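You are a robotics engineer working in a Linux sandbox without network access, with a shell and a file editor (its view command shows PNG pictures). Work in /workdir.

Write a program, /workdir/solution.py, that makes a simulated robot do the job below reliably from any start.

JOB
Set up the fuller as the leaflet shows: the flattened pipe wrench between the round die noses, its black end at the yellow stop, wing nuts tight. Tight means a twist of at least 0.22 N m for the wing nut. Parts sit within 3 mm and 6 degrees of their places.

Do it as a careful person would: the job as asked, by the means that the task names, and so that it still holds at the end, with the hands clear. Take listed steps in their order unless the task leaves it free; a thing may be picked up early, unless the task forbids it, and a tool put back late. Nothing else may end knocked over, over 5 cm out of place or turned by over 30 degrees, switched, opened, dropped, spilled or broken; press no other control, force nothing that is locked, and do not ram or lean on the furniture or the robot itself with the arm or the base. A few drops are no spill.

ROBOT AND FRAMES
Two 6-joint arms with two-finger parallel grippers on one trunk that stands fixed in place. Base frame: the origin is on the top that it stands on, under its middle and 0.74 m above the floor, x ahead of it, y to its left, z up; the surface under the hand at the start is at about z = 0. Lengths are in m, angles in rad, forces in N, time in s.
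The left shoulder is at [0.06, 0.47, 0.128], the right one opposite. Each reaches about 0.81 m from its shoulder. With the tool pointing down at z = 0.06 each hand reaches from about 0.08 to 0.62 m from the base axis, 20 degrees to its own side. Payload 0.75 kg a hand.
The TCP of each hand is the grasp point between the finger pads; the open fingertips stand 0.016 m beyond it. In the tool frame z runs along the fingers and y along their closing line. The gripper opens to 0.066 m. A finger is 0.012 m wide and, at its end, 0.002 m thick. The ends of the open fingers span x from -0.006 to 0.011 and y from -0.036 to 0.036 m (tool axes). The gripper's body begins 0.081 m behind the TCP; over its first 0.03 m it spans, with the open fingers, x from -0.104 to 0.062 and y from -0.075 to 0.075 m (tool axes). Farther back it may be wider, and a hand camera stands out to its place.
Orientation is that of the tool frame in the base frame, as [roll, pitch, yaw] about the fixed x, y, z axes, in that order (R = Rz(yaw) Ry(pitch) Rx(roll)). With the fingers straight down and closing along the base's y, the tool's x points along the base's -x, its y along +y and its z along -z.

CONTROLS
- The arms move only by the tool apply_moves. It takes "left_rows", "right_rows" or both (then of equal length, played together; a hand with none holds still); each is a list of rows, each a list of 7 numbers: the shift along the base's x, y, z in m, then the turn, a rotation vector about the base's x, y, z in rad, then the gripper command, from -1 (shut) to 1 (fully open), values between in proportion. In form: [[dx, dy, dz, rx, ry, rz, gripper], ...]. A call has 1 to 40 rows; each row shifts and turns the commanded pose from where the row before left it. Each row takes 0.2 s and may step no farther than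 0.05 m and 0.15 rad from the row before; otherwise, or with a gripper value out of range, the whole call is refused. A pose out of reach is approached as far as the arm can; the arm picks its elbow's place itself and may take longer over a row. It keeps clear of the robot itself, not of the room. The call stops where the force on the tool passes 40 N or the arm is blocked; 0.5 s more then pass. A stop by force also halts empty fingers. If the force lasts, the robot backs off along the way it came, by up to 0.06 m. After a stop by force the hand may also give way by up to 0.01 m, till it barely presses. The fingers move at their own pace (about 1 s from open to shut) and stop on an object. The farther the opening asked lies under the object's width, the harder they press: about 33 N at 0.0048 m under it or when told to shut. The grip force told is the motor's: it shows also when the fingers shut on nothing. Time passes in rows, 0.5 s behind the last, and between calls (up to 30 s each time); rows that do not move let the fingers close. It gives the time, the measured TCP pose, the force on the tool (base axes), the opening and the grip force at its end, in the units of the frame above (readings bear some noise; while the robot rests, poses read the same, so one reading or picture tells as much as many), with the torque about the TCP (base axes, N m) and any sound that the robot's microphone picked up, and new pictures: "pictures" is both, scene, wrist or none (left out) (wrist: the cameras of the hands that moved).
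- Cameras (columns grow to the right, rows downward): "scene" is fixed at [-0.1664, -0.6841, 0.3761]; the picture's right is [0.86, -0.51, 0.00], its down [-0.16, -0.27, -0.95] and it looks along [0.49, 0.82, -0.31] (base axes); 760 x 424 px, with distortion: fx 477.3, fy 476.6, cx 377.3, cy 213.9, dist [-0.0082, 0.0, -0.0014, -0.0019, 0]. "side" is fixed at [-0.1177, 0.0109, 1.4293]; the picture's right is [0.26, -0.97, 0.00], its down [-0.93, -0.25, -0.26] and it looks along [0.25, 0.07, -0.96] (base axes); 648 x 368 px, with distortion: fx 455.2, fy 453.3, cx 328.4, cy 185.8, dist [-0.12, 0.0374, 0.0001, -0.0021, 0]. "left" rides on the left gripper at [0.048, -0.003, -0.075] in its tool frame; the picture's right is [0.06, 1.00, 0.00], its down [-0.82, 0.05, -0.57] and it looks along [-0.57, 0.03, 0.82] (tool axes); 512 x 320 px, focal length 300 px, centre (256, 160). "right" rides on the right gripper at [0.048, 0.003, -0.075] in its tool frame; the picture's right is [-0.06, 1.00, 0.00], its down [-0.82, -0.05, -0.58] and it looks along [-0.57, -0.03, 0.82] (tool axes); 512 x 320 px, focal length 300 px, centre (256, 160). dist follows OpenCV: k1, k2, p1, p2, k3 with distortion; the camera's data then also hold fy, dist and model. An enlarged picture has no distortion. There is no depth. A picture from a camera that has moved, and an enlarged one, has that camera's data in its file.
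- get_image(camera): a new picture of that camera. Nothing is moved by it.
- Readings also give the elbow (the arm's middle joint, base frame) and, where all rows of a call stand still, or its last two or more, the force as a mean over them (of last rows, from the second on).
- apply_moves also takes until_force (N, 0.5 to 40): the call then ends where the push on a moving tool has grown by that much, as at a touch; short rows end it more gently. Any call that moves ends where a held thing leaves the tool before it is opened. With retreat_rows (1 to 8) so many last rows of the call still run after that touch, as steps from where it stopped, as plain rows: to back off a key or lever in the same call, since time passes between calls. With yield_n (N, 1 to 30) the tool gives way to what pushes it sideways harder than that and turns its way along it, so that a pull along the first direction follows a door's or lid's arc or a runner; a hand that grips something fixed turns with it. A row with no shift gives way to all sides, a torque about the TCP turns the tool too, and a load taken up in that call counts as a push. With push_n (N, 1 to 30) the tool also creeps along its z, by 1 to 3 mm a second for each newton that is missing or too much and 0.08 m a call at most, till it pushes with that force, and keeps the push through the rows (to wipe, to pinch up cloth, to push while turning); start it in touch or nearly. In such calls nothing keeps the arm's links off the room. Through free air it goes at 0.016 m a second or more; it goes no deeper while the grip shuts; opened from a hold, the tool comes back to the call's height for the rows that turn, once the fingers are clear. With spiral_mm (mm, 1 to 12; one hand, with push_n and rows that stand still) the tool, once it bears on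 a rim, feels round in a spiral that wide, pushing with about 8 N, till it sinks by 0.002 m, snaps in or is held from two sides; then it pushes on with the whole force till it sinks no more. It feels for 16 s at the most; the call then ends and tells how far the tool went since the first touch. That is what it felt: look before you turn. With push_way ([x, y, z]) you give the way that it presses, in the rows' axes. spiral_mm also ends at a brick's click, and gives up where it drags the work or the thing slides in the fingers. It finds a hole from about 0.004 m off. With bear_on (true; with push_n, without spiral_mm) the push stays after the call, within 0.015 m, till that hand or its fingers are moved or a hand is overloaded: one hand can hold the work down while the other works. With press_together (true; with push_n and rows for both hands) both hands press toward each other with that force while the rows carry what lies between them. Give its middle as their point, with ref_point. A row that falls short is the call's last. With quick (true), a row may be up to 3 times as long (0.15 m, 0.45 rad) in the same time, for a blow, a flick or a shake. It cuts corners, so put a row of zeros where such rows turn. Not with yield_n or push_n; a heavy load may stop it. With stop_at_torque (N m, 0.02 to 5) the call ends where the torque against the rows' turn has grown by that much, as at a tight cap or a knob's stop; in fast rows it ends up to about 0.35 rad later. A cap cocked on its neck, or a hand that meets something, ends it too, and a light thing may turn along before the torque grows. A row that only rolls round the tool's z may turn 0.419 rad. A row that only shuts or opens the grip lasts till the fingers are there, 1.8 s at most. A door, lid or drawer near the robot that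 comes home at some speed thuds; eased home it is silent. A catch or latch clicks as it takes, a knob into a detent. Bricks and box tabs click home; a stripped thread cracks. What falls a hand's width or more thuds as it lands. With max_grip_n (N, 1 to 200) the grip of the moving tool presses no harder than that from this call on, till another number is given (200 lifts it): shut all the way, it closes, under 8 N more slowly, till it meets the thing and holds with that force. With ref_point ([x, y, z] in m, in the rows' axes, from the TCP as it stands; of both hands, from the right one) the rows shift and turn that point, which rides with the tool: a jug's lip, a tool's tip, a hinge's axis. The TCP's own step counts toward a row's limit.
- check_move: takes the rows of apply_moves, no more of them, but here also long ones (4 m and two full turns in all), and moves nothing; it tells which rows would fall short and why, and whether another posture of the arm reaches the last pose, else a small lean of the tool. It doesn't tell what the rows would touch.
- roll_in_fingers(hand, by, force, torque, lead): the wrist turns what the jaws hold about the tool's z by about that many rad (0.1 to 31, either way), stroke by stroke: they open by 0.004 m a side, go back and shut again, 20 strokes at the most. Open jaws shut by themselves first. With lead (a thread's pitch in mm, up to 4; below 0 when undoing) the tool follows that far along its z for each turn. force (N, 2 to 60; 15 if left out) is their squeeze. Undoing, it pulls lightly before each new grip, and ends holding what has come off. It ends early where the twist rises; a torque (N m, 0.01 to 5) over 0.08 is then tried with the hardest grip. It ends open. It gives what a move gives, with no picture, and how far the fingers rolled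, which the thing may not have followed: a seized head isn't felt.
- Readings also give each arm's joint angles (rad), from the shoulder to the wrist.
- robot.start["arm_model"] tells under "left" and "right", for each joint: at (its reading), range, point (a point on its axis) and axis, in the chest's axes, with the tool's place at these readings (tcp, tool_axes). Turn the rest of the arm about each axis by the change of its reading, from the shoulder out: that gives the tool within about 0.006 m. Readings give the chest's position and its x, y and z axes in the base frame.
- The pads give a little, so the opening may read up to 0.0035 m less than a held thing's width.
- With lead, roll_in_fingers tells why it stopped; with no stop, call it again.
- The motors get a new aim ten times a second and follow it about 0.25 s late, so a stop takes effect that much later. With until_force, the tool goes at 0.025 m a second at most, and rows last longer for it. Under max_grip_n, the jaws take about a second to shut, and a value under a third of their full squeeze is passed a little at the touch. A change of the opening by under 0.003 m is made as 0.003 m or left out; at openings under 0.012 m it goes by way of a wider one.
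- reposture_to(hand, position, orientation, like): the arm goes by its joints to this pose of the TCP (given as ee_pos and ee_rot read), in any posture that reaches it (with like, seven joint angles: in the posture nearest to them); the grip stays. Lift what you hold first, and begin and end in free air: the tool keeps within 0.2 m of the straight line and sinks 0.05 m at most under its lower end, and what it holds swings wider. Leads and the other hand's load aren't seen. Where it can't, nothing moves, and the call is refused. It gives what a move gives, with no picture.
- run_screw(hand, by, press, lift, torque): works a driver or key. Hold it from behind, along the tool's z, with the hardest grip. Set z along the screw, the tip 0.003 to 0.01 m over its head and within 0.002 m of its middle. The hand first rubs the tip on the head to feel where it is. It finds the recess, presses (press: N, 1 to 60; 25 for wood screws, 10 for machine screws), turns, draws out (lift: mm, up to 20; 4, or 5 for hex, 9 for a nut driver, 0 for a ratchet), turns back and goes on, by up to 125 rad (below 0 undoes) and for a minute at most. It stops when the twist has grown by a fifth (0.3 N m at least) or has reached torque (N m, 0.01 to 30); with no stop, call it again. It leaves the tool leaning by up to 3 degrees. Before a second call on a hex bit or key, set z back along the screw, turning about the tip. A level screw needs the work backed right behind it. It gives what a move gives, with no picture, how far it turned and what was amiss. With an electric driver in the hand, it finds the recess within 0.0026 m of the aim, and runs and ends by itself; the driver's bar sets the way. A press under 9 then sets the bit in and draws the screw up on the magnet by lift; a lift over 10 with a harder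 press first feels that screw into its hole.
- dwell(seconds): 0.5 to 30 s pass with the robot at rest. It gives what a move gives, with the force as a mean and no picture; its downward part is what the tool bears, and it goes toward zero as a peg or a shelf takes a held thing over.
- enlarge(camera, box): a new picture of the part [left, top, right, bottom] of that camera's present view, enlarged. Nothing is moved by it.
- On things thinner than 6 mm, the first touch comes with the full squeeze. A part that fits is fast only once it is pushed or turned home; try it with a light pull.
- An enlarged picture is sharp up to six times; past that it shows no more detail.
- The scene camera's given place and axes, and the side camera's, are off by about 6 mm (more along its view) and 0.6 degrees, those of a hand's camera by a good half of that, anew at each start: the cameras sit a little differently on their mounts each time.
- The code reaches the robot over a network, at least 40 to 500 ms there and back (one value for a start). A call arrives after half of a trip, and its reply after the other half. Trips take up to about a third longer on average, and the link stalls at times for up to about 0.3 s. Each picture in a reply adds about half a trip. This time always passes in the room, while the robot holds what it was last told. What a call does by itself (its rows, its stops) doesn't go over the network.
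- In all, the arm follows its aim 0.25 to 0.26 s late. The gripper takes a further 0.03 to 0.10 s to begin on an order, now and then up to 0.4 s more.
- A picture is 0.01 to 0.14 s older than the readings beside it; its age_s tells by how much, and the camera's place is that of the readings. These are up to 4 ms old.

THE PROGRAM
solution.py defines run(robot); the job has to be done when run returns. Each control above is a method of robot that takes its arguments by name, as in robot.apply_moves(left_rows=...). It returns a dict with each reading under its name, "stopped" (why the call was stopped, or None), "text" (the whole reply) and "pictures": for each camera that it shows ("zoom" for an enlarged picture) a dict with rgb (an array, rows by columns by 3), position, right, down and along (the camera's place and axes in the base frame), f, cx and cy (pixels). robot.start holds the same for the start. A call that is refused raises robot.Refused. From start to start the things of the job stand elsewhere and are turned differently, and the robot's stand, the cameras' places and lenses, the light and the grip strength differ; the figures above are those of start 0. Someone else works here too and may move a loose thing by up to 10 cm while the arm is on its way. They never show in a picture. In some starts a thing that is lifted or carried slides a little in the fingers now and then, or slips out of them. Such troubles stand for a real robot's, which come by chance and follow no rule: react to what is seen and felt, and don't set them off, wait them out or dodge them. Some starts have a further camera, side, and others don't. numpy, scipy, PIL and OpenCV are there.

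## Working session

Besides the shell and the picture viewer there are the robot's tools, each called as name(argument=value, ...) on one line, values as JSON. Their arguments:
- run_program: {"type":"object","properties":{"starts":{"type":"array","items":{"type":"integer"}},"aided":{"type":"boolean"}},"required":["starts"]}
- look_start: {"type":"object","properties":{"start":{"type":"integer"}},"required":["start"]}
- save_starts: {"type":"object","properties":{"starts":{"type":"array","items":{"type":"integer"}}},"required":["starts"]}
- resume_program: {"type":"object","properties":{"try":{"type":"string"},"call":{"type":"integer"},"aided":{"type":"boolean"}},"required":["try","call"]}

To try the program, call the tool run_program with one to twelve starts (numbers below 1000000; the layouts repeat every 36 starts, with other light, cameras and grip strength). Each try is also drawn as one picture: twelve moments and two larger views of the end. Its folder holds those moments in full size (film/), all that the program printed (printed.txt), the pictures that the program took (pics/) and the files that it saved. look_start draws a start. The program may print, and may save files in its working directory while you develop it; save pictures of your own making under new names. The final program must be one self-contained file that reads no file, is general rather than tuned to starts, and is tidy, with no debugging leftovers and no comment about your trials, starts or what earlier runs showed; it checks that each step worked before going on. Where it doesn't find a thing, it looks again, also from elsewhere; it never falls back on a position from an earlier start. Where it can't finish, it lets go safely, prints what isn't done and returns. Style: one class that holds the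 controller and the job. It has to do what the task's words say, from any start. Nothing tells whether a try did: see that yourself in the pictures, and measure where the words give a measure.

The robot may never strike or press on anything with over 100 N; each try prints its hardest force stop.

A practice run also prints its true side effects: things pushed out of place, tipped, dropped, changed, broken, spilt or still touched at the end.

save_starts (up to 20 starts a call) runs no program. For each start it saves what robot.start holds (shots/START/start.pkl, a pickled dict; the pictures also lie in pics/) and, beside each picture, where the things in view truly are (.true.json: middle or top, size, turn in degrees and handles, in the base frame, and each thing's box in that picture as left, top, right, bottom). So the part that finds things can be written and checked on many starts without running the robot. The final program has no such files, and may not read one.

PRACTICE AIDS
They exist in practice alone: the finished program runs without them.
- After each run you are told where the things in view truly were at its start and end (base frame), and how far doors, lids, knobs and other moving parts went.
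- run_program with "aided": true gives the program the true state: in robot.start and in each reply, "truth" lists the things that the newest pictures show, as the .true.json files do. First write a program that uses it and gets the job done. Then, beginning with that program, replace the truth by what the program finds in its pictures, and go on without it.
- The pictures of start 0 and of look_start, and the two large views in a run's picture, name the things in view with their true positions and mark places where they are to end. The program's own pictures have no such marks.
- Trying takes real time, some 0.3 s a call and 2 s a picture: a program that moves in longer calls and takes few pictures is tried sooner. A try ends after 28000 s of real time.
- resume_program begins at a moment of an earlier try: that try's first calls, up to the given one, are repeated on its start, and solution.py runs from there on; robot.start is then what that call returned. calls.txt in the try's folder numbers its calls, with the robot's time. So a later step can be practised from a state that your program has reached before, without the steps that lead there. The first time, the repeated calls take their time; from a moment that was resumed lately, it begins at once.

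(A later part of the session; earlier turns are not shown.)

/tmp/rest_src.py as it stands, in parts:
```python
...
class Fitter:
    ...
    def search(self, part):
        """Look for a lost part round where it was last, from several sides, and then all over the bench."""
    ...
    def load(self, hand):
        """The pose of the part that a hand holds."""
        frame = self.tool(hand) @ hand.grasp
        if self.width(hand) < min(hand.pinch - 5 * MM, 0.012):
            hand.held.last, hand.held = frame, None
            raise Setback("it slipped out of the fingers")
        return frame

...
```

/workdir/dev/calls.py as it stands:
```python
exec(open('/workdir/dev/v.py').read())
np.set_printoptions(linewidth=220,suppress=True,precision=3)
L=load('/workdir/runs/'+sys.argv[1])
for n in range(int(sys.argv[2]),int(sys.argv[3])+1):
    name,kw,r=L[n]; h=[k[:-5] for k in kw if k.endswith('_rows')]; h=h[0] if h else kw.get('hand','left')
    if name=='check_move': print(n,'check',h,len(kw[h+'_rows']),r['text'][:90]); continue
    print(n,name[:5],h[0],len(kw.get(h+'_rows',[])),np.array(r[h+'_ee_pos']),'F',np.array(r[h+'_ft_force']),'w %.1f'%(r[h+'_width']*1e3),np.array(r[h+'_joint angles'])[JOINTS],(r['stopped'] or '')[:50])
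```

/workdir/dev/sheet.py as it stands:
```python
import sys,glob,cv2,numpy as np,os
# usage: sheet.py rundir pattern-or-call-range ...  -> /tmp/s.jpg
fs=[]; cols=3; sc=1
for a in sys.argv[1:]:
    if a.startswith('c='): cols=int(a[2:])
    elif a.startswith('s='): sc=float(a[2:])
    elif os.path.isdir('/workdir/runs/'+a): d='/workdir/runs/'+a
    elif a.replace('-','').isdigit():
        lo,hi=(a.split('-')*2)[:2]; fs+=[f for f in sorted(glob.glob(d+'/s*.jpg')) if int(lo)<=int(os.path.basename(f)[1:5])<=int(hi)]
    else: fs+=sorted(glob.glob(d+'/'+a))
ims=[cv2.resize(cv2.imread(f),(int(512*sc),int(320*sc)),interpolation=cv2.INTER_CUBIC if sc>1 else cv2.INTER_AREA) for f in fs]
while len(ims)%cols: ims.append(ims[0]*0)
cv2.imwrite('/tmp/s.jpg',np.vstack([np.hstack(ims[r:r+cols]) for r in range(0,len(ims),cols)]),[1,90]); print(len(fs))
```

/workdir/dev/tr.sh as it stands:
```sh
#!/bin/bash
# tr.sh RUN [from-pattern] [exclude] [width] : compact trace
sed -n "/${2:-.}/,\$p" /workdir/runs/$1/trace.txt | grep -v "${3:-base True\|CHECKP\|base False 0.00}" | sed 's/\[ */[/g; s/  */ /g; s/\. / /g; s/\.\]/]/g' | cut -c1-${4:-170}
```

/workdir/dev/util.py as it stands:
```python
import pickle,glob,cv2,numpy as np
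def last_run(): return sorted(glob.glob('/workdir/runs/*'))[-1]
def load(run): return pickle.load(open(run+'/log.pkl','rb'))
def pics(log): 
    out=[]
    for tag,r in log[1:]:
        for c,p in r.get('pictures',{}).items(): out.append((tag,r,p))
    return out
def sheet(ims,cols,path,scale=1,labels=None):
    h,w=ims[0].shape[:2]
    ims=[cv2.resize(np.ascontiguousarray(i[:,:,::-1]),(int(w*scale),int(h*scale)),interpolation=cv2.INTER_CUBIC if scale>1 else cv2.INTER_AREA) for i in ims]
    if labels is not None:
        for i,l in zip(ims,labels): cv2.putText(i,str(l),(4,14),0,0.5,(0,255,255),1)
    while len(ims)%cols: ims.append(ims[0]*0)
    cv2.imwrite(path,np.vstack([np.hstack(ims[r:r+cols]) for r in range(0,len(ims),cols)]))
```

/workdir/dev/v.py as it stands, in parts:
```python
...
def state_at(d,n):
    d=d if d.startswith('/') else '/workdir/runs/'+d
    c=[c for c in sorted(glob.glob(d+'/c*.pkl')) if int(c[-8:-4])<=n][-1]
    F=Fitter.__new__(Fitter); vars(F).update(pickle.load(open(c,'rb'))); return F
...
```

View /tmp/s.jpg

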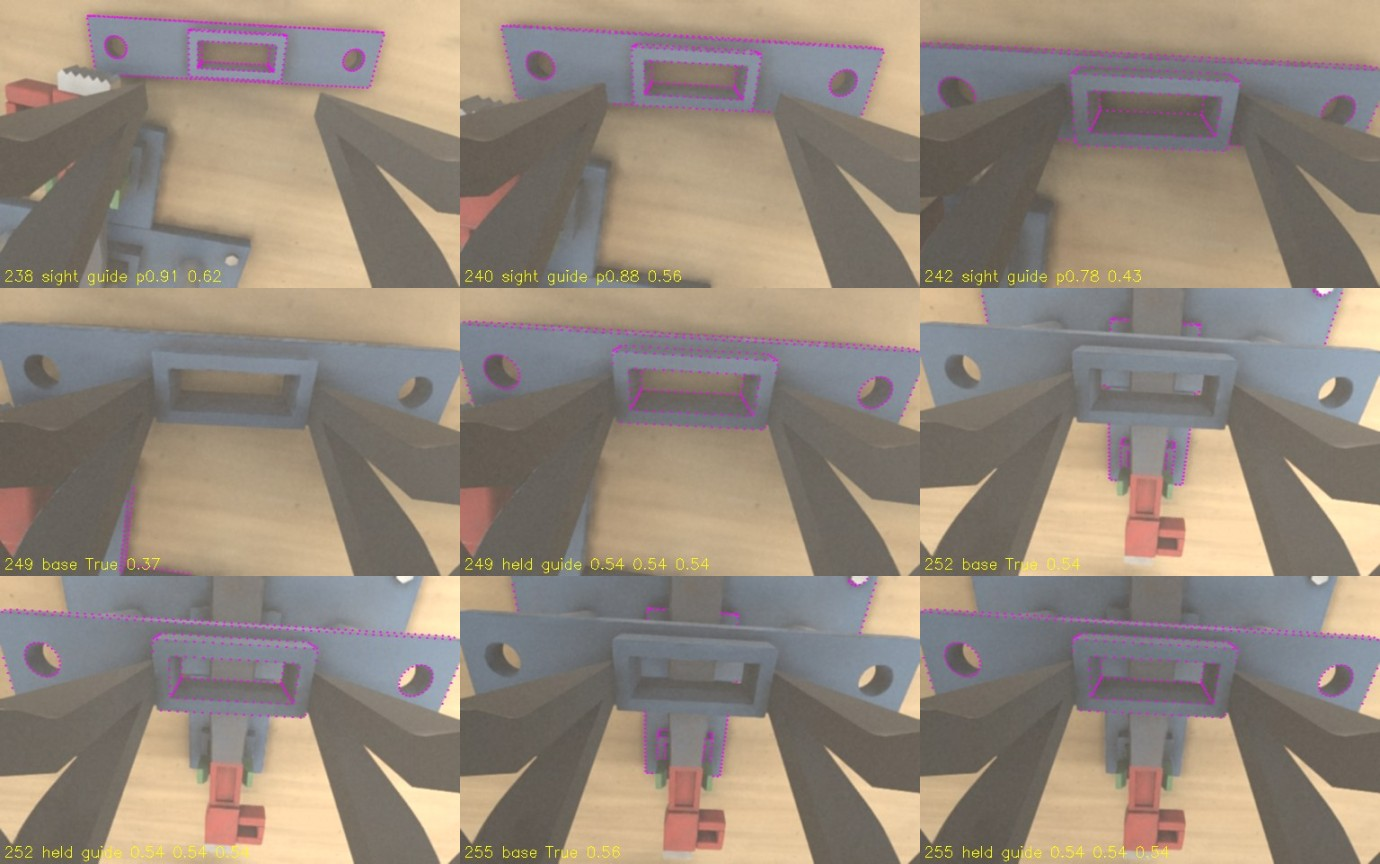

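```bash
cd /workdir && for d in runs/024_* runs/025_*; do echo "$(basename $d) $(grep -B4 'SITS wrench' $d/trace.txt | grep 'hover\|seated\|SITS' | sed 's/\[ */[/g; s/  */ /g; s/\. / /g; s/\.\]/]/g; s/^[0-9]* [0-9]*s//' | tr '\n' '|' | cut -c1-200)"; done
```

```text
024_start36  hover [-3.2 -0.9 11.4 4.2 46.6 -2.7]| seated [0.3 0.1 -1.1 -2.6 4.9 -4.7]| SITS wrench 0.48 0.51 off 0.6 0.48 [-0.1 -0 -0.1 0.1 0.4 -5.7]|
024_start37  hover [-3.9 0.6 12.8 -0.8 48.8 -1.5]| seated [-0.2 -1.2 -0 -4.1 1.3 -4.6]| SITS wrench 0.52 0.56 off 1.4 0.52 [-0.2 -1.1 -0 0.4 -0.3 -2.7]|
024_start38  hover [-3.7 -0.4 10 -1.3 40.7 -5.1]| seated [0.7 1.1 0.3 -0.9 4.7 -0 ]| SITS wrench 0.56 0.57 off 1.1 0.56 [0.1 1 -0 -0.2 1.6 -0.3]|
024_start40  hover [-2.1 -2.1 10.8 -5.6 42.5 4.7]| seated [0.2 -0.5 0.1 -6.9 3.7 -2.5]| SITS wrench 0.42 0.45 off 0.3 0.42 [0.1 -0.2 -0.1 0.2 0.3 -0.8]|
024_start41  hover [-3.4 0.1 11.8 -1.3 44.3 -1.2]| seated [-1.7 0.4 0.7 0.8 16.1 -1 ]| SITS wrench 0.56 0.57 off 2.9 0.56 [-2.7 0 0.2 -1.9 1.4 -6 ]|
024_start42  hover [-3.4 -0.8 12.8 -7.1 44 0.1]| seated [-0 -1.2 -0.1 -6.8 4.2 -3.4]| SITS wrench 0.46 0.48 off 1.2 0.46 [0.1 -1 -0.1 0.4 -0.4 -1.5]|
024_start44 
024_start45  hover [-3.3 -1.6 13.2 -4.3 47 -3.8]| seated [0.2 -1.6 -0.4 -4.3 5.2 4.3]| SITS wrench 0.46 0.51 off 1.8 0.46 [-0.1 -1.2 -0 0.2 0.1 5.4]|
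024_start46  hover [-3.7 0.1 11.8 1.6 45.9 7.5]| seated [0.5 -1.5 0 -6.9 3.5 -3.8]| SITS wrench 0.43 0.44 off 1.6 0.43 [-0.1 -1.1 -0.1 0.5 0.5 -4.6]|
024_start48  hover [-3.7 -0.5 11.7 1.4 46.5 -3 ]| seated [0.7 -0.8 -0.4 -8.3 3.2 -0.2]| SITS wrench 0.56 0.57 off 0.6 0.56 [0.2 -0.4 -0 0.2 0.7 2.3]|
024_start56  hover [-3.2 0.2 10.1 1 47.1 0.7]| seated [0.3 0.1 0.4 -4.8 11.4 1.6]| SITS wrench 0.58 0.61 off 0.3 0.58 [-0.3 0.1 -0.1 0.1 1.1 -0.4]|
024_start61  hover [-3.4 -0.7 11.6 -0.9 47 -6 ]| seated [-1.3 -0.5 2.9 -7.7 10 -2.5]| SITS wrench 0.56 0.55 off 1.8 0.56 [-1.1 -0.1 0.1 -1.1 0.1 -15.3]|
025_start102  hover [-3.3 0.9 9 7.6 46.7 3 ]| seated [-0.1 -1.2 1.9 -3.8 7.9 -3.2]| SITS wrench 0.51 0.54 off 1.3 0.51 [-0.8 -1 -0.1 0.3 1.7 -2.9]|
025_start104  hover [-4.2 1.2 10.2 7.8 53.6 2.4]| seated [0.2 -1.4 0 -8 6.1 -4.5]| SITS wrench 0.49 0.53 off 1.9 0.49 [-0.1 -1.4 -0 0.4 -1.3 -5 ]|
025_start73  hover [-3.9 -0.7 11.9 -4.4 46.5 -1.1]| seated [0.6 -2.1 1.7 -6.8 3.2 -3.8]| SITS wrench 0.49 0.54 off 2.3 0.49 [-0.3 -0.4 -0.1 0.2 0.1 -17.5]| SITS wrench 0.43 0.45 off 2.4 0.43 [0.3 -0.2 -0.2 -0.8 -
025_start74 
025_start75  hover [-3.9 0.7 10.4 7.3 48.8 2.2]| seated [0.1 -1.2 0.1 -7.1 5.3 -4.8]| SITS wrench 0.55 0.60 off 1.8 0.55 [0.1 -1.3 -0.1 0.4 1 -4.6]|
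025_start80 
025_start83  hover [-3.5 0.6 11 9.5 42.8 1.9]| seated [0.2 -1.2 2.2 -3.3 6 -3 ]| SITS wrench 0.54 0.58 off 2.0 0.54 [-0.3 -0.3 -0 0.4 -0.6 -16.1]|
025_start84  hover [-4 1.4 11 -4.3 44.1 4.8]| seated [-0.1 2.2 4.5 5.2 6.5 1.9]| SITS wrench 0.60 0.65 off 4.1 0.60 [-0.6 0.5 -0.1 0.4 -0.5 33.6]| SITS wrench 0.49 0.53 off 1.8 0.49 [-0.1 0.1 -0.2 0.6 -3.5 15.7]|
025_start85  hover [-4 -1.3 11.5 -0.9 45.3 -2.2]| seated [-0.7 -2.4 0.9 -5.1 3.5 -4.4]| SITS wrench 0.51 0.55 off 2.1 0.51 [0.1 -2 -0 0.4 -0.5 0.8]|
025_start90  hover [-3.4 -0.8 12.5 -1.5 45.6 -1.2]| seated [0.7 -1.5 -0.5 -4.5 3.7 -3.3]| SITS wrench 0.53 0.56 off 1.8 0.53 [0.1 -1.5 -0.1 0.3 -0.8 -3 ]|
025_start97  hover [-3.3 -0.4 10.6 -0.4 50 -1.2]| seated [2.1 -0.6 1.4 -4.4 5.9 -5.2]| SITS wrench 0.54 0.55 off 1.8 0.54 [0.8 -0.9 -0 -1.1 1.8 -8.7]|
025_start99  hover [-3.5 0.9 9.4 4.7 50.6 1.4]| seated [0.7 -0.2 -1.7 -2.1 2.7 -3.4]| SITS wrench 0.58 0.64 off 0.3 0.58 [0.1 0.1 -0.1 -0.1 0.4 -2.1]|
```

```bash
cd /workdir && dev/tr.sh 025_start80 "CHECKPOINT wrench" "base True\|refused\|CHECKP" 150 | head -40; echo; dev/tr.sh 025_start75 "CHECKPOINT sleeve" "base True\|CHECKP\|lower" 230 | tail -32 | head -24
```

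```text
166 206s LEG wrench left 15.96 True 24.00 0.00
169 221s sight wrench p0.85 0.51 [0.5 4.8 1.2 14.4 -3.3 -2 ]
171 224s sight wrench p0.88 0.51 [-0.4 0.9 -1.5 7.7 -6.2 -2.9]
174 227s sight wrench p0.86 0.45 [-0 0.3 0 1.2 -5.9 2.2]
175 229s stopped stopped in row 1 (left hand): the force on the tool passed its limit at 40 N (the readings are from after the stop); the commanded po
175 229s grip wrench [0.2 0.4 -2.6 -3.1 5.3 5 ] 3.20 24.00
176 230s SETBACK the fingers did not close on it
190 233s SETBACK no hand can take it
203 237s SETBACK no hand can take it
216 242s SETBACK no hand can take it
228 242s SETBACK no hand can take it
240 242s SETBACK no hand can take it
252 242s SETBACK no hand can take it
264 242s SETBACK no hand can take it
276 242s SETBACK no hand can take it
288 242s SETBACK no hand can take it
300 242s SETBACK no hand can take it
312 242s SETBACK no hand can take it
324 242s SETBACK no hand can take it
336 242s SETBACK no hand can take it
340 276s END cpu 34.71

198 295s SETBACK no hand can take it
199 295s refused right hand would fall short: row 9, 10 (row 9: the arm would meet the robot's body; short by 0.027 m and 0.0 rad; no clear posture reaches the last pose from here; it does with the tool turned by [-0.122, 0.175, 0
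199 295s SETBACK no hand can take it
200 295s refused right hand would fall short: row 9, 10 (row 9: the arm would meet the robot's body; short by 0.027 m and 0.0 rad; no clear posture reaches the last pose from here; it does with the tool turned by [-0.122, 0.175, 0
200 295s SETBACK no hand can take it
201 295s refused right hand would fall short: row 9, 10 (row 9: the arm would meet the robot's body; short by 0.027 m and 0.0 rad; no clear posture reaches the last pose from here; it does with the tool turned by [-0.122, 0.175, 0
201 295s SETBACK no hand can take it
202 295s refused right hand would fall short: row 9, 10 (row 9: the arm would meet the robot's body; short by 0.027 m and 0.0 rad; no clear posture reaches the last pose from here; it does with the tool turned by [-0.122, 0.175, 0
202 295s SETBACK no hand can take it
203 295s refused right hand would fall short: row 9, 10 (row 9: the arm would meet the robot's body; short by 0.027 m and 0.0 rad; no clear posture reaches the last pose from here; it does with the tool turned by [-0.122, 0.175, 0
203 295s SETBACK no hand can take it
204 295s refused right hand would fall short: row 9, 10 (row 9: the arm would meet the robot's body; short by 0.027 m and 0.0 rad; no clear posture reaches the last pose from here; it does with the tool turned by [-0.122, 0.175, 0
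204 295s SETBACK no hand can take it
205 295s refused right hand would fall short: row 9, 10 (row 9: the arm would meet the robot's body; short by 0.027 m and 0.0 rad; no clear posture reaches the last pose from here; it does with the tool turned by [-0.122, 0.175, 0
205 295s SETBACK no hand can take it
206 295s refused right hand would fall short: row 9, 10 (row 9: the arm would meet the robot's body; short by 0.027 m and 0.0 rad; no clear posture reaches the last pose from here; it does with the tool turned by [-0.122, 0.175, 0
206 295s SETBACK no hand can take it
207 295s refused right hand would fall short: row 9, 10 (row 9: the arm would meet the robot's body; short by 0.027 m and 0.0 rad; no clear posture reaches the last pose from here; it does with the tool turned by [-0.122, 0.175, 0
207 295s SETBACK no hand can take it
208 295s refused right hand would fall short: row 9, 10 (row 9: the arm would meet the robot's body; short by 0.027 m and 0.0 rad; no clear posture reaches the last pose from here; it does with the tool turned by [-0.122, 0.175, 0
208 295s SETBACK no hand can take it
209 295s refused right hand would fall short: row 9, 10 (row 9: the arm would meet the robot's body; short by 0.027 m and 0.0 rad; no clear posture reaches the last pose from here; it does with the tool turned by [-0.122, 0.175, 0
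209 295s SETBACK no hand can take it
210 295s refused right hand would fall short: row 9, 10 (row 9: the arm would meet the robot's body; short by 0.027 m and 0.0 rad; no clear posture reaches the last pose from here; it does with the tool turned by [-0.122, 0.175, 0
```

```bash
cd /workdir && dev/tr.sh 025_start90 "SITS sleeve" "base True\|CHECKP\|lower\|base False" 130 | awk '!/refused/ || !seen++' | head -48
```

```text
275 423s SITS sleeve 0.57 0.52 off 0.4 0.57 [-0 0.1 0 -6.2 -2 0 ]
277 423s LEG sleeve left 17.19 False 22.00 70.00
277 423s tight route 2.19
280 461s sight sleeve p0.42 0.07 [3 24.9 -0 0 0.1 27.9]
280 461s SETBACK it is not where it was
284 469s sight sleeve p0.90 0.29 [-2.4 -11.3 0.1 0 -0.2 -14.2]
287 472s sight sleeve p0.89 0.28 [-1.3 -10.8 0.2 0 -0.4 -25.5]
287 472s sleeve [(0.22, [589.0, 416.0, 11.0], 0.0), (0.09, [365.0, 235.0, 11.0], -0.0)]
290 475s sight sleeve p0.93 0.39 [-0.2 0.7 0.1 -0 -0.1 -86.7]
290 475s sleeve [(0.22, [589.0, 416.0, 11.0], 0.0), (0.13, [364.0, 236.0, 11.0], -0.0)]
293 480s sight sleeve p0.53 0.17 [-0.4 -1.5 0.1 0 -0.6 -33.8]
293 480s sleeve [(0.32, [631.0, 362.0, 11.0], -0.0), (0.22, [582.0, 223.0, 11.0], 0.0), (0.22, [589.0, 416.0, 11.0], 0.0)]
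295 480s LEG sleeve left 9.61 False 22.00 50.00
298 517s sight sleeve p0.79 0.29 [-8.6 -10.7 0.2 -0.6 0.1 -71.2]
298 517s SETBACK it is not where it was
302 524s sight sleeve p0.78 0.37 [-3.9 -8.4 -0.1 0.3 -0.1 -1.8]
305 528s sight sleeve p0.88 0.28 [-5.5 -9.1 0 0.3 -0 -9 ]
305 528s sleeve [(0.26, [510.0, 603.0, 11.0], -0.0), (0.15, [588.0, 629.0, -0.0], 1.0), (0.1, [428.0, 358.0, 11.0], 0.0)]
308 538s sight sleeve p0.76 0.35 [-9.4 -5.2 -0 -0 0.1 -50.1]
308 538s sleeve [(0.3, [512.0, 603.0, 11.0], -0.0), (0.15, [588.0, 629.0, -0.0], 1.0), (0.12, [588.0, 222.0, 11.0], 0.0)]
311 546s sight sleeve p0.84 0.38 [-1.1 -7.5 -0 0 0 2.9]
311 546s sleeve [(0.3, [512.0, 603.0, 11.0], -0.0), (0.17, [588.0, 222.0, 11.0], 0.0), (0.16, [614.0, 217.0, 11.0], 0.0)]
339 596s sleeve [(0.2, [-153.0, -59.0, 11.0], 0.0), (0.15, [472.0, 147.0, 11.0], 0.0), (0.15, [180.0, 426.0, 11.0], 0.0)]
369 654s sleeve [(0.26, [497.0, 240.0, 11.0], -0.0), (0.18, [467.0, 158.0, 11.0], 0.0), (0.15, [551.0, 399.0, 11.0], -0.0)]
399 707s sleeve [(0.3, [-150.0, 250.0, 11.0], 0.0), (0.25, [487.0, 239.0, 11.0], 0.0), (0.16, [-23.0, -328.0, -0.0], 1.0)]
429 761s sleeve [(0.27, [216.0, 627.0, 11.0], -0.0), (0.25, [582.0, 223.0, 11.0], -0.0), (0.22, [575.0, 369.0, 11.0], -0.0)]
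429 761s SETBACK it is nowhere to be seen
434 772s sight sleeve p0.78 0.37 [-4.1 -8.4 0 -0 -0 -12.8]
437 776s sight sleeve p0.80 0.30 [-5 -9.8 0.1 0.5 -0 -24.2]
437 776s sleeve [(0.3, [503.0, 602.0, 11.0], -0.0), (0.13, [617.0, 216.0, 11.0], -0.0), (0.08, [462.0, 309.0, 11.0], -0.0)]
439 776s LEG sleeve left 14.45 False 22.00 50.00
443 817s sight sleeve p0.92 0.32 [-21.5 13.5 0 0.1 -0.2 7 ]
443 817s SETBACK it has moved
446 819s LEG sleeve left 24.45 False 22.00 50.00
449 852s sight sleeve p0.89 0.25 [-20.3 4.3 0.1 0 -0.1 2.1]
449 852s SETBACK it is not where it was
452 855s stopped stopped in row 6 (left hand): the force on the tool passed its limit at 42 N (the readings are from after the sto
454 857s stopped stopped in row 4 (left hand): the force on the tool passed its limit at 44 N (the readings are from after the sto
457 861s sight sleeve p0.73 0.27 [7.9 -8.3 -0 -0 0.1 -0.2]
460 865s sight sleeve p0.72 0.32 [13.7 -3.9 0 0 0.8 -7.6]
460 865s sleeve [(0.27, [562.0, 512.0, 11.0], 0.0), (0.09, [379.0, 516.0, 11.0], 0.0)]
488 913s sleeve [(0.27, [622.0, -540.0, 11.0], 0.0), (0.23, [469.0, 151.0, 11.0], 0.0), (0.18, [12.0, -631.0, 11.0], -0.0)]
518 971s sleeve [(0.22, [541.0, 255.0, 11.0], -0.0), (0.2, [469.0, 137.0, 11.0], -0.0), (0.16, [590.0, 418.0, 11.0], 0.0)]
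548 1025s sleeve [(0.36, [488.0, 239.0, 11.0], 0.0), (0.33, [-149.0, 250.0, 11.0], 0.0), (0.26, [465.0, 162.0, 11.0], 0.0)]
552 1061s LEG sleeve left 49.17 False 22.00 70.00
552 1061s tight route 0.52
555 1066s sight sleeve p0.33 0.06 [15.6 17.4 -0.1 -0 0.2 5.2]
555 1066s SETBACK it is not where it was
```

```bash
cd /workdir && grep -h refused runs/025_start{75,90}/trace.txt | sed 's/^[0-9]* [0-9]*s //' | sort | uniq -c | sort -rn | head -8 | cut -c1-330; python3 - <<'E'
import pickle
st=pickle.load(open('/workdir/shots/3/start.pkl','rb')); print(st['arm_model']['right']['range'])
E
```

```text
     18 refused right hand would fall short: row 9, 10 (row 9: the arm would meet the robot's body; short by 0.027 m and 0.0 rad; no clear posture reaches the last pose from here; it does with the tool turned by [-0.122, 0.175, 0.157] rad about the base axes)
      1 refused right hand would fall short: row 9, 10 (row 9: the arm would meet the robot's body; short by 0.026 m and 0.0 rad; no clear posture reaches the last pose from here; it does with the tool turned by [-0.122, 0.175, 0.157] rad about the base axes)
      1 refused right hand would fall short: row 13, 14 (row 13: the arm would meet the robot's body; short by 0.029 m and 0.0 rad; no clear posture reaches the last pose from here; it does with the tool turned by [-0.122, 0.175, 0.157] rad about the base axes)
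      1 refused left hand would fall short: row 7, 8 (row 7: the arm would meet the robot's body; short by 0.044 m and 0.0 rad; no clear posture reaches the last pose from here; it does with the tool turned by [0.262, -0.017, 0.0] rad about the base axes)
      1 refused left hand would fall short: row 7, 8 (row 7: the arm would meet the robot's body; short by 0.043 m and 0.0 rad; no clear posture reaches the last pose from here; it does with the tool turned by [0.192, 0.175, 0.035] rad about the base axes)
      1 refused left hand would fall short: row 7, 8 (row 7: the arm would meet the robot's body; short by 0.037 m and 0.0 rad; no clear posture reaches the last pose from here; it does with the tool turned by [0.192, 0.175, 0.0] rad about the base axes)
      1 refused left hand would fall short: row 7, 8 (row 7: the arm would meet the robot's body; short by 0.034 m and 0.0 rad; no clear posture reaches the last pose from here; it does with the tool turned by [0.192, 0.175, -0.035] rad about the base axes)
      1 refused left hand would fall short: row 7, 8 (row 7: the arm would meet the robot's body; short by 0.027 m and 0.0 rad; no clear posture reaches the last pose from here; it does with the tool turned by [0.175, 0.175, -0.07] rad about the base axes)
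[[-3.05433, 3.05433], [-1.81514, 1.22173], [0.0, 0.0], [0.03491, 3.10669], [-3.05433, 3.05433], [-1.8326, 2.19911], [-3.05433, 3.05433]]
```

```bash
cd /workdir && head -24 runs/025_start90/trace.txt | grep -v "base" | cut -c1-200; python3 dev/sheet.py 025_start90 277-312 c=4 s=0.7
```

```text
30 51s rack 0.47
30 51s guide [(0.64, [215.0, 111.0, -0.0], 1.0), (0.16, [615.0, 559.0, 0.0], 1.0), (0.06, [226.0, 318.0, -0.0], 1.0)]
30 51s wrench [(0.53, [158.0, 324.0, 0.0], 1.0)]
30 51s stock rest [(0.41, [9.0, 118.0, -0.0], 1.0)]
30 51s wing nut [(0.47, [143.0, -317.0, -0.0], 1.0), (0.45, [116.0, -250.0, 0.0], 1.0)]
30 51s sleeve [(0.36, [325.0, 160.0, -0.0], 1.0), (0.27, [-9.0, -321.0, -0.0], 1.0), (0.16, [572.0, 382.0, -0.0], 1.0)]
60 120s sleeve [(0.23, [547.0, 256.0, 11.0], 0.0), (0.14, [573.0, 410.0, 11.0], 0.0), (0.14, [583.0, 381.0, 11.0], 0.0)]
90 172s sleeve [(0.36, [486.0, 239.0, 11.0], 0.0), (0.22, [464.0, 178.0, 11.0], 0.0), (0.16, [232.0, 60.0, 11.0], -0.0)]
90 172s CHECKPOINT short die
92 172s LEG short die right 0.74 True 44.00 10.00
95 183s   sight short die p0.79 0.58 [-0.5 -2.   0.5  0.2 -0.1 -3.9]
97 186s   sight short die p0.81 0.52 [ 0.2 -0.5 -0.2 -0.3 -0.2 -2.4]
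100 189s   sight short die p0.91 0.50 [ 0.8 -0.1  0.3 -0.4  0.1 14. ]
101 191s grip short die [ 0.7 -0.6  0.6  5.1 -1.1 15.7] 43.40 44.00
103 193s   held short die 0.57 0.65 SLID 0.65 [-0.5 -0.1  1.8 -0.3 -5.8  1.4]
106 199s   held short die 0.64 0.66 0.64 [ 0.   0.  -0.1 -0.5  1.   0.9]
106 199s hover [-0.7 -0.  31.9 10.  -3.8 -3.2]
111 204s   held short die 0.64 0.65 0.64 [ 0.   0.  -0.3 -0.3  5.8  0. ]
111 204s hover [ 0.8  1.6 20.1  2.9  6.6  1.1]
114 208s lower [ 0.3 -1.   9.2  6.4 -6.2  1.2] [ 0.1 -0.3  2. ]
115 209s lower [ 0.9  1.3  9.3 16.3 -7.4  0. ] [1.3 2.  7.8]
10
```

View /tmp/s.jpg

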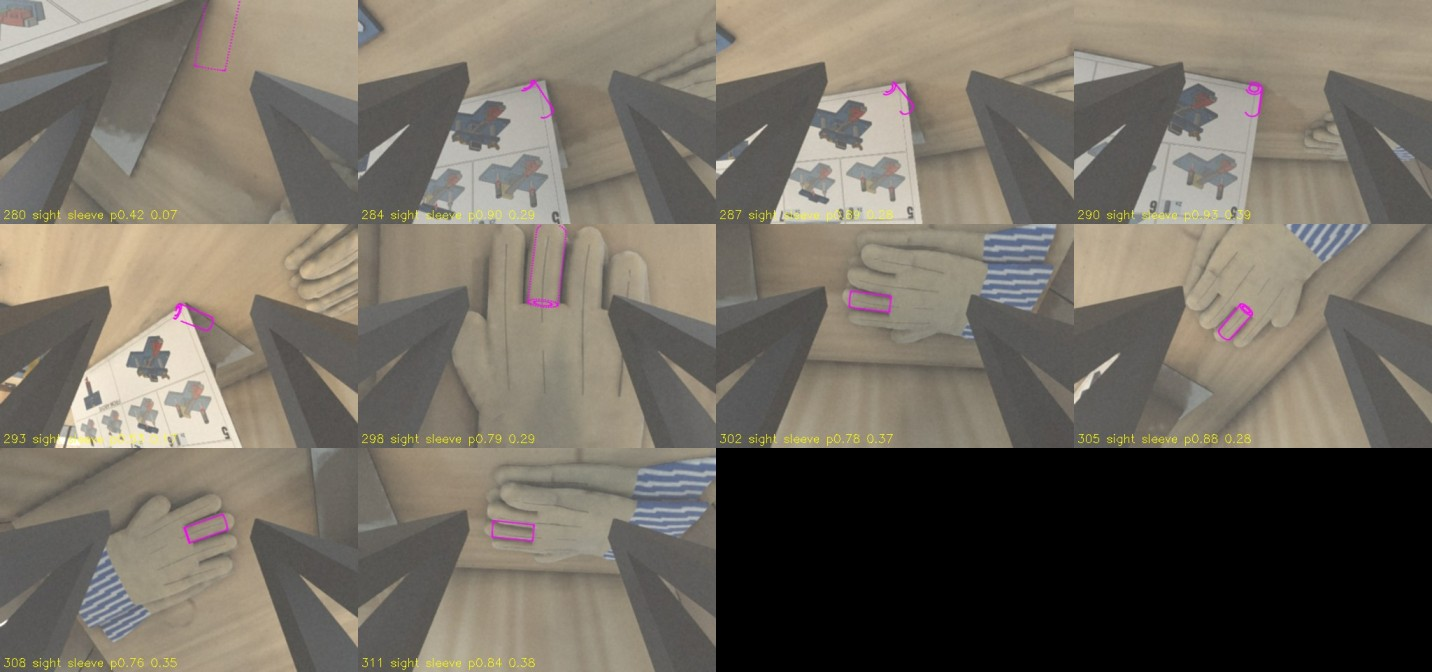

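```bash
cd /workdir && python3 dev/calls.py 025_start90 446 457; python3 - <<'E'
exec(open('/workdir/dev/v.py').read())
F=state_at('025_start90',460); print(F.leaflet.frame[:3,3],np.degrees(np.arctan2(F.leaflet.frame[1,0],F.leaflet.frame[0,0])))
E
dev/tr.sh 025_start84 "SITS guide" "base True\|CHECKP\|lower\|base False\|stroke\|snug\|  nut \|refused" 130 | head -70
```

```text
446 check left 13 every row is in reach
447 check left 5 every row is in reach
448 apply l 3 [0.434 0.616 0.07 ] F [-5.1 -3.   1.2] w 66.0 [-0.543  0.024  2.29   1.051  0.408  1.7  ] 
449 apply l 1 [0.435 0.616 0.07 ] F [-5.6 -3.7  0.5] w 66.0 [-0.543  0.026  2.288  1.054  0.408  1.7  ] 
450 apply l 4 [0.408 0.613 0.104] F [ 6.4  1.9 -2.3] w 66.0 [-0.592 -0.126  2.325  0.88   0.511  1.861] 
451 check left 9 every row is in reach
452 apply l 26 [0.422 0.571 0.106] F [ 5.8  2.  -0.4] w 66.0 [-0.517 -0.072  2.224  0.778  0.709  1.684] stopped in row 6 (left hand): the force on the too
453 check left 10 every row is in reach
454 apply l 31 [0.422 0.548 0.106] F [ 3.   0.5 -0.1] w 66.0 [-0.482 -0.051  2.192  0.757  0.805  1.588] stopped in row 4 (left hand): the force on the too
455 check left 7 every row is in reach
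456 apply l 13 [0.532 0.529 0.197] F [-11.1  -0.1  -3.9] w 66.0 [-0.138  0.429  1.072  0.031  1.653  1.442] 
457 apply l 1 [0.532 0.529 0.197] F [-10.   -1.1  -3.9] w 66.0 [-0.136  0.429  1.072  0.03   1.653  1.442] 
[0.52914286 0.00857143 0.        ] -11.999999999999995
250 414s SITS guide 0.63 0.63 off 0.7 0.63 [0.3 -0.7 -0.2 -3.4 -2.7 -4 ]
299 414s LEG wing nut right 2.80 True 20.40 20.00
302 438s sight wing nut p0.80 0.55 [-1.3 -4.3 -0.1 -2.4 2.1 7.9]
304 441s sight wing nut p0.85 0.56 [-0 -0.1 -0.2 -0.6 2.2 1 ]
307 445s sight wing nut p0.90 0.50 [-0.4 0.1 -0.3 -2.3 1.8 -5.4]
308 446s grip wing nut [-0.3 -0.3 -0.2 -5.5 -1.4 -2.7] 19.80 20.40
310 449s held wing nut 0.41 0.42 0.41 [-0.3 0.2 -0.3 1.8 -2.8 -1.4]
310 449s tight route 0.61
313 456s held wing nut 0.39 0.57 SLID 0.57 [0.7 -0.1 -1.4 2 -83.8 0.8]
313 456s hover [-0.5 -0 27.8 51 -72.1 -12.2]
316 460s held wing nut 0.54 0.54 0.54 [0.1 -0 -0.1 1.9 -0.9 0.7]
316 460s hover [0.4 -0.5 15.8 -6.8 -0.7 0.6]
320 471s stopped stopped in row 5 (right hand): it sank and bears again, or is held from two sides; the commanded pose is now the 
320 471s spiral [-0.1 -0.4 0.5 9.1 -11.9 -12.9]
321 473s seated [-0 -0.4 0.5 7.5 -8.3 -0.6]
325 478s SITS wing nut 0.61 0.65 off 0.3 0.61 [0.1 -0.2 0 4.2 4 -7.6]
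399 649s stopped stopped in row 16 (right hand): the torque grew by the amount asked; the commanded pose is now the measured one
442 654s LEG wing nut right 5.01 True 44.00 30.00
445 673s sight wing nut p0.62 0.42 [-0.2 -3.2 0.4 0.1 1.3 2.3]
447 676s sight wing nut p0.40 0.29 [0.1 -0.3 -0.1 -0.4 -0.1 -1.6]
449 678s sight wing nut p0.35 0.26 [0.1 0 0.9 1.5 -1.1 0.6]
450 680s grip wing nut [-0.1 0.3 0.8 -1.3 4.8 -2.3] 42.90 44.00
452 683s held wing nut 0.44 0.55 SLID 0.55 [1.6 0 -3.2 -0.6 2.2 0.9]
454 687s stopped stopped in row 7 (right hand): the held thing left the tool; the commanded pose is now the measured one
454 687s SETBACK the way was blocked
459 693s sight wing nut p0.00 0.00 [0 0 0 0 0 0]
462 698s sight wing nut p0.03 0.01 [17 10.5 -225 -0.8 1.5 -31.4]
462 698s wing nut [(0.59, [229.0, -395.0, -0.0], 1.0)]
505 698s LEG wing nut right 1.56 True 20.40 0.00
508 716s sight wing nut p0.78 0.50 [-0.2 0.7 0.1 1.6 1.1 3.7]
510 719s sight wing nut p0.89 0.58 [-0.3 0.4 0.5 2.1 0.9 1.7]
514 723s sight wing nut p0.94 0.59 [-0.2 -0.3 -0.9 1.2 7.2 -0.5]
515 725s grip wing nut [0.4 -0.2 0.1 -4.2 4.7 -4.3] 19.80 20.40
517 728s held wing nut 0.57 0.60 0.57 [0.3 0 -0.1 -1.3 -0 3.8]
519 731s stopped stopped in row 6 (right hand): the held thing left the tool; the commanded pose is now the measured one
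519 731s SETBACK the way was blocked
525 740s sight wing nut p0.19 0.05 [-0.9 -10.2 -110.8 0.3 0.1 3.8]
528 744s sight wing nut p0.24 0.11 [16.9 -2.1 -110.7 0.2 1.1 -13.5]
528 744s wing nut [(0.49, [257.0, -372.0, 15.0], -0.5)]
534 744s LEG wing nut right 22.06 False 44.00 3.04
537 779s sight wing nut p0.81 0.56 [-0.2 0.3 0.6 -0.3 -2.2 -4.2]
539 782s sight wing nut p0.79 0.49 [0.1 0.3 -0.4 1.3 -5.3 10.9]
541 785s sight wing nut p0.89 0.55 [-0.3 -0.5 0.6 2 -8.9 -12.1]
543 788s grip wing nut [-0.7 1.3 -0.3 -0.1 2.2 5.2] 42.90 44.00
545 790s held wing nut 0.59 0.59 0.59 [0.3 -0 0.2 -0.9 -2.6 0.6]
548 800s held wing nut 0.52 0.56 0.52 [-0.1 -0 0.1 -0.2 -3.4 -0.1]
557 844s LEG wing nut left 11.74 True 44.00 70.00
561 856s sight wing nut p0.44 0.23 [-1.6 -0.6 -1.2 -1 0.6 -24.1]
561 856s SETBACK it is not where it was
567 869s sight wing nut p0.88 0.59 [-0.9 -0 -2 -0.4 0.1 1.9]
571 904s LEG wing nut left 15.52 True 44.00 70.00
574 912s sight wing nut p0.44 0.23 [-0.8 -0.6 0.7 -1.3 1.3 -24.9]
574 912s SETBACK it is not where it was
580 925s sight wing nut p0.76 0.48 [0.3 -0.3 0.1 -0.2 0.3 -0.4]
584 961s LEG wing nut left 24.43 True 44.00 70.00
587 968s sight wing nut p0.44 0.23 [-0.6 -0.4 0.7 -1 0.4 -20 ]
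587 968s SETBACK it is not where it was
593 982s sight wing nut p0.83 0.55 [0.1 0.2 0 -0.7 0.3 -8.7]
595 982s LEG wing nut right 27.41 False 44.00 3.04
598 1016s sight wing nut p0.93 0.61 [-0.3 0 0.9 -1.3 1.3 4.9]
600 1019s sight wing nut p0.85 0.52 [-0.2 -0.2 0.3 -1.5 2.8 -0.6]
602 1022s sight wing nut p0.82 0.47 [-0.1 -0.1 0.3 -0.5 1.8 1.4]
603 1024s grip wing nut [-0.4 0.1 1.5 6.5 -3.8 -0.9] 42.90 44.00
605 1026s held wing nut 0.18 0.53 SLID 0.53 [-1.6 -0 -0.9 1.3 33.9 -2.4]
608 1032s held wing nut 0.39 0.57 SLID 0.57 [0.7 0 1.6 1.2 -73.6 0.9]
615 1039s LEG wing nut right 19.53 False 44.00 3.04
618 1072s sight wing nut p0.87 0.62 [0 0.3 0.3 -2.5 1.6 10.2]
620 1074s sight wing nut p0.94 0.61 [-0.2 0.1 0.1 -6.3 -1.9 -8.8]
622 1077s sight wing nut p0.88 0.54 [0.2 -0.3 0.2 -2.8 2.9 6.7]
623 1079s grip wing nut [-0.4 -0.7 1.1 7.1 -7.5 0.9] 42.90 44.00
```

```bash
cd /workdir && python3 dev/sheet.py 025_start84 537-600 c=4 s=0.7; cp /tmp/s.jpg /tmp/s1.jpg; dev/tr.sh 025_start102 "SITS guide" "base True\|CHECKP\|lower\|base False\|stroke\|snug\|  nut \|refused" 130 | head -90 | tail -74 | grep -v "held\|hover" | head -50
```

```text
15
417 823s sight wing nut p0.50 0.36 [0.6 -0.8 0.1 -2.7 -3.6 -10.2]
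419 826s sight wing nut p0.48 0.33 [0.5 0.2 0.3 -5.4 -4.7 4.5]
420 828s grip wing nut [0.3 0 0.2 1 -11.1 4.6] 42.80 44.00
438 873s spiral [0.2 12.7 -3.1 36.9 -21.4 -17.6]
439 874s seated [-0.2 13.9 -7.1 3.7 -1.2 -0.7]
443 880s SITS wing nut 0.05 0.06 off 0.1 0.05 [0 -0 -0 -0.1 1.4 -0.4]
448 892s SITS wing nut 0.06 0.06 off 0.1 0.06 [-0 0 -0.1 -0.1 -0.1 0.1]
451 898s SITS wing nut 0.05 0.05 off 0.0 0.05 [-0 -0 -0 0.1 -0.2 0.1]
451 898s SETBACK it does not sit in its place
454 903s sight wing nut p0.10 0.03 [6 -6.8 0.2 0.1 0.1 -8.9]
457 908s sight wing nut p0.00 0.00 [2.3 1.8 0 -0.1 -0.1 -5.6]
457 908s wing nut [(0.28, [303.0, 232.0, 15.0], -0.5)]
460 914s sight wing nut p0.01 0.00 [-2.8 2.5 -0.1 0.2 0.1 3.2]
460 914s wing nut [(0.27, [303.0, 232.0, 15.0], -0.5)]
463 922s sight wing nut p0.00 0.00 [-3.4 9.4 -0.1 -0.1 0 9.3]
463 922s wing nut [(0.3, [298.0, 236.0, 15.0], -0.5)]
491 982s wing nut [(0.42, [299.0, 236.0, 15.0], -0.5)]
495 1004s LEG wing nut left 12.38 True 44.00 70.00
495 1004s tight route 2.24
499 1018s sight wing nut p0.48 0.15 [0.8 -0.2 -0.5 1.8 0.4 37.3]
499 1018s SETBACK it is not where it was
500 1020s tight route 1.61
503 1028s sight wing nut p0.80 0.33 [-0.5 -0.4 -0.1 0.3 -0.5 -40.1]
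506 1032s sight wing nut p0.82 0.38 [1.3 0.5 -0.1 -0.2 -0.3 38.8]
506 1032s wing nut [(0.32, [300.0, 237.0, 15.0], -0.5)]
508 1032s LEG wing nut left 15.53 True 44.00 70.00
508 1032s tight route 2.22
511 1066s sight wing nut p0.47 0.15 [0.3 -1 -0.4 1.4 1.1 39.9]
511 1066s SETBACK it is not where it was
512 1068s tight route 1.66
515 1076s sight wing nut p0.79 0.35 [-0.8 -0.4 0 0.4 -0.5 -45.9]
518 1081s sight wing nut p0.82 0.38 [0.9 -0.1 0.1 -0.3 -0.4 51.5]
518 1081s wing nut [(0.33, [299.0, 237.0, 15.0], -0.5)]
520 1081s LEG wing nut left 24.50 True 44.00 70.00
520 1081s tight route 2.23
523 1121s sight wing nut p0.46 0.14 [1 -0.9 -0.3 1.8 0.7 58 ]
523 1121s SETBACK it is not where it was
524 1123s tight route 1.70
527 1131s sight wing nut p0.79 0.35 [-1.1 0.4 -0 0.3 -0.4 -66.2]
530 1135s sight wing nut p0.83 0.37 [1.2 0.6 0 -0.4 -0.3 48 ]
530 1135s wing nut [(0.34, [298.0, 237.0, 15.0], -0.5)]
532 1135s LEG wing nut left 31.90 False 20.40 30.00
535 1173s sight wing nut p0.78 0.22 [-0.3 0.8 -0.1 -0.4 -0.4 -88.3]
535 1173s SETBACK it is not where it was
539 1180s sight wing nut p0.80 0.33 [-0.4 -0.3 -0 0.2 -0.3 -37.2]
542 1185s sight wing nut p0.83 0.35 [1.3 0 -0 -0.1 -0.4 41.4]
542 1185s wing nut [(0.31, [298.0, 237.0, 15.0], -0.5)]
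544 1185s LEG wing nut left 33.91 False 20.40 30.00
547 1223s sight wing nut p0.78 0.23 [0 0.7 0 -1.1 -0.4 -35.8]
547 1223s SETBACK it is not where it was
```

View /tmp/s1.jpg

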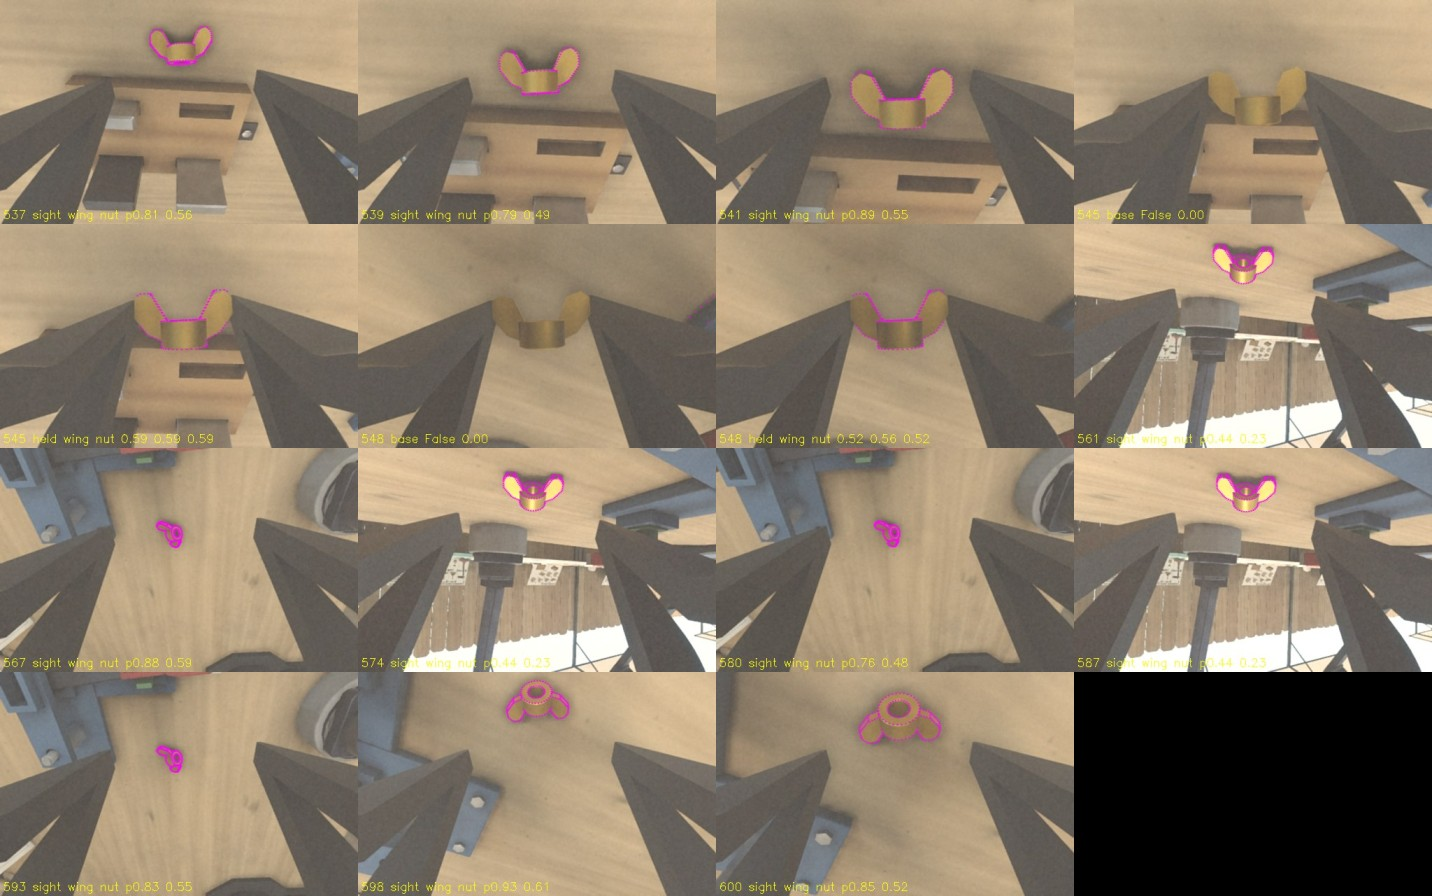

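```bash
cd /workdir && dev/tr.sh 025_start102 "^412 " "CHECKP\|refused" 130 | head -32; python3 dev/sheet.py 025_start102 415-506 c=5 s=0.56
```

```text
22
```

View /tmp/s.jpg

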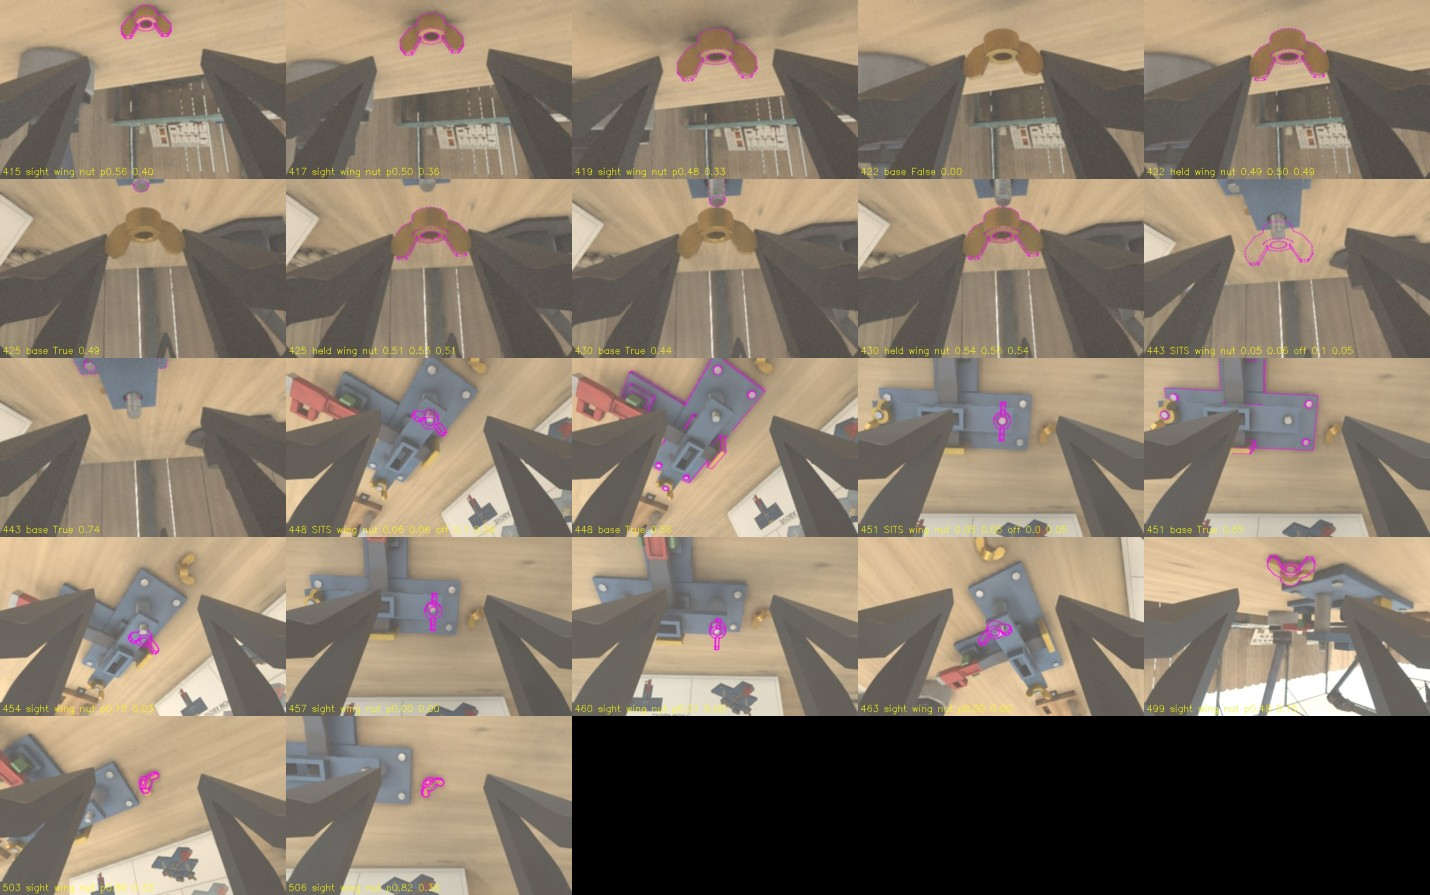

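```bash
cd /workdir && ls runs/025_start90/film | head -30; python3 - <<'E'
import glob,re,numpy as np,collections
S=collections.defaultdict(list)
for d in sorted(glob.glob('/workdir/runs/02[45]_*')):
    T=open(d+'/trace.txt').read().splitlines()
    for i,l in enumerate(T):
        m=re.match(r'\d+ \d+s grip (.*?) \[',l)
        if m:
            s=[re.search(r'sight .*? p([\d.]+) ([\d.]+)',x) for x in T[i-4:i]]; s=[x for x in s if x]
            if len(s)>=3: S[m[1]].append([float(x[2]) for x in s[-3:]])
for k,v in S.items(): v=np.array(v); print(k,len(v),np.sort(v[:,0])[:6],np.median(v[:,0]),np.sort(v[:,1])[:3],np.sort(v[:,2])[:3])
E
```

```text
00_0s.png
01_43s.png
02_108s.png
03_161s.png
04_226s.png
05_317s.png
06_537s.png
07_737s.png
08_906s.png
09_1061s.png
10_1308s.png
11_1501s.png
short die 29 [0.5  0.52 0.53 0.53 0.56 0.58] 0.65 [0.46 0.51 0.51] [0.37 0.4  0.41]
stock rest 28 [0.39 0.4  0.41 0.44 0.44 0.45] 0.51 [0.29 0.37 0.4 ] [0.24 0.3  0.32]
wrench 28 [0.43 0.46 0.46 0.47 0.47 0.48] 0.575 [0.41 0.41 0.44] [0.33 0.36 0.37]
sleeve 45 [0.31 0.38 0.39 0.4  0.41 0.41] 0.52 [0.32 0.36 0.36] [0.18 0.21 0.27]
guide 22 [0.5  0.53 0.54 0.54 0.55 0.55] 0.585 [0.41 0.44 0.45] [0.31 0.31 0.33]
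wing nut 47 [0.33 0.38 0.39 0.39 0.39 0.39] 0.52 [0.26 0.29 0.31] [0.21 0.21 0.25]
long die 15 [0.51 0.52 0.53 0.54 0.59 0.62] 0.64 [0.52 0.53 0.53] [0.48 0.5  0.54]
```

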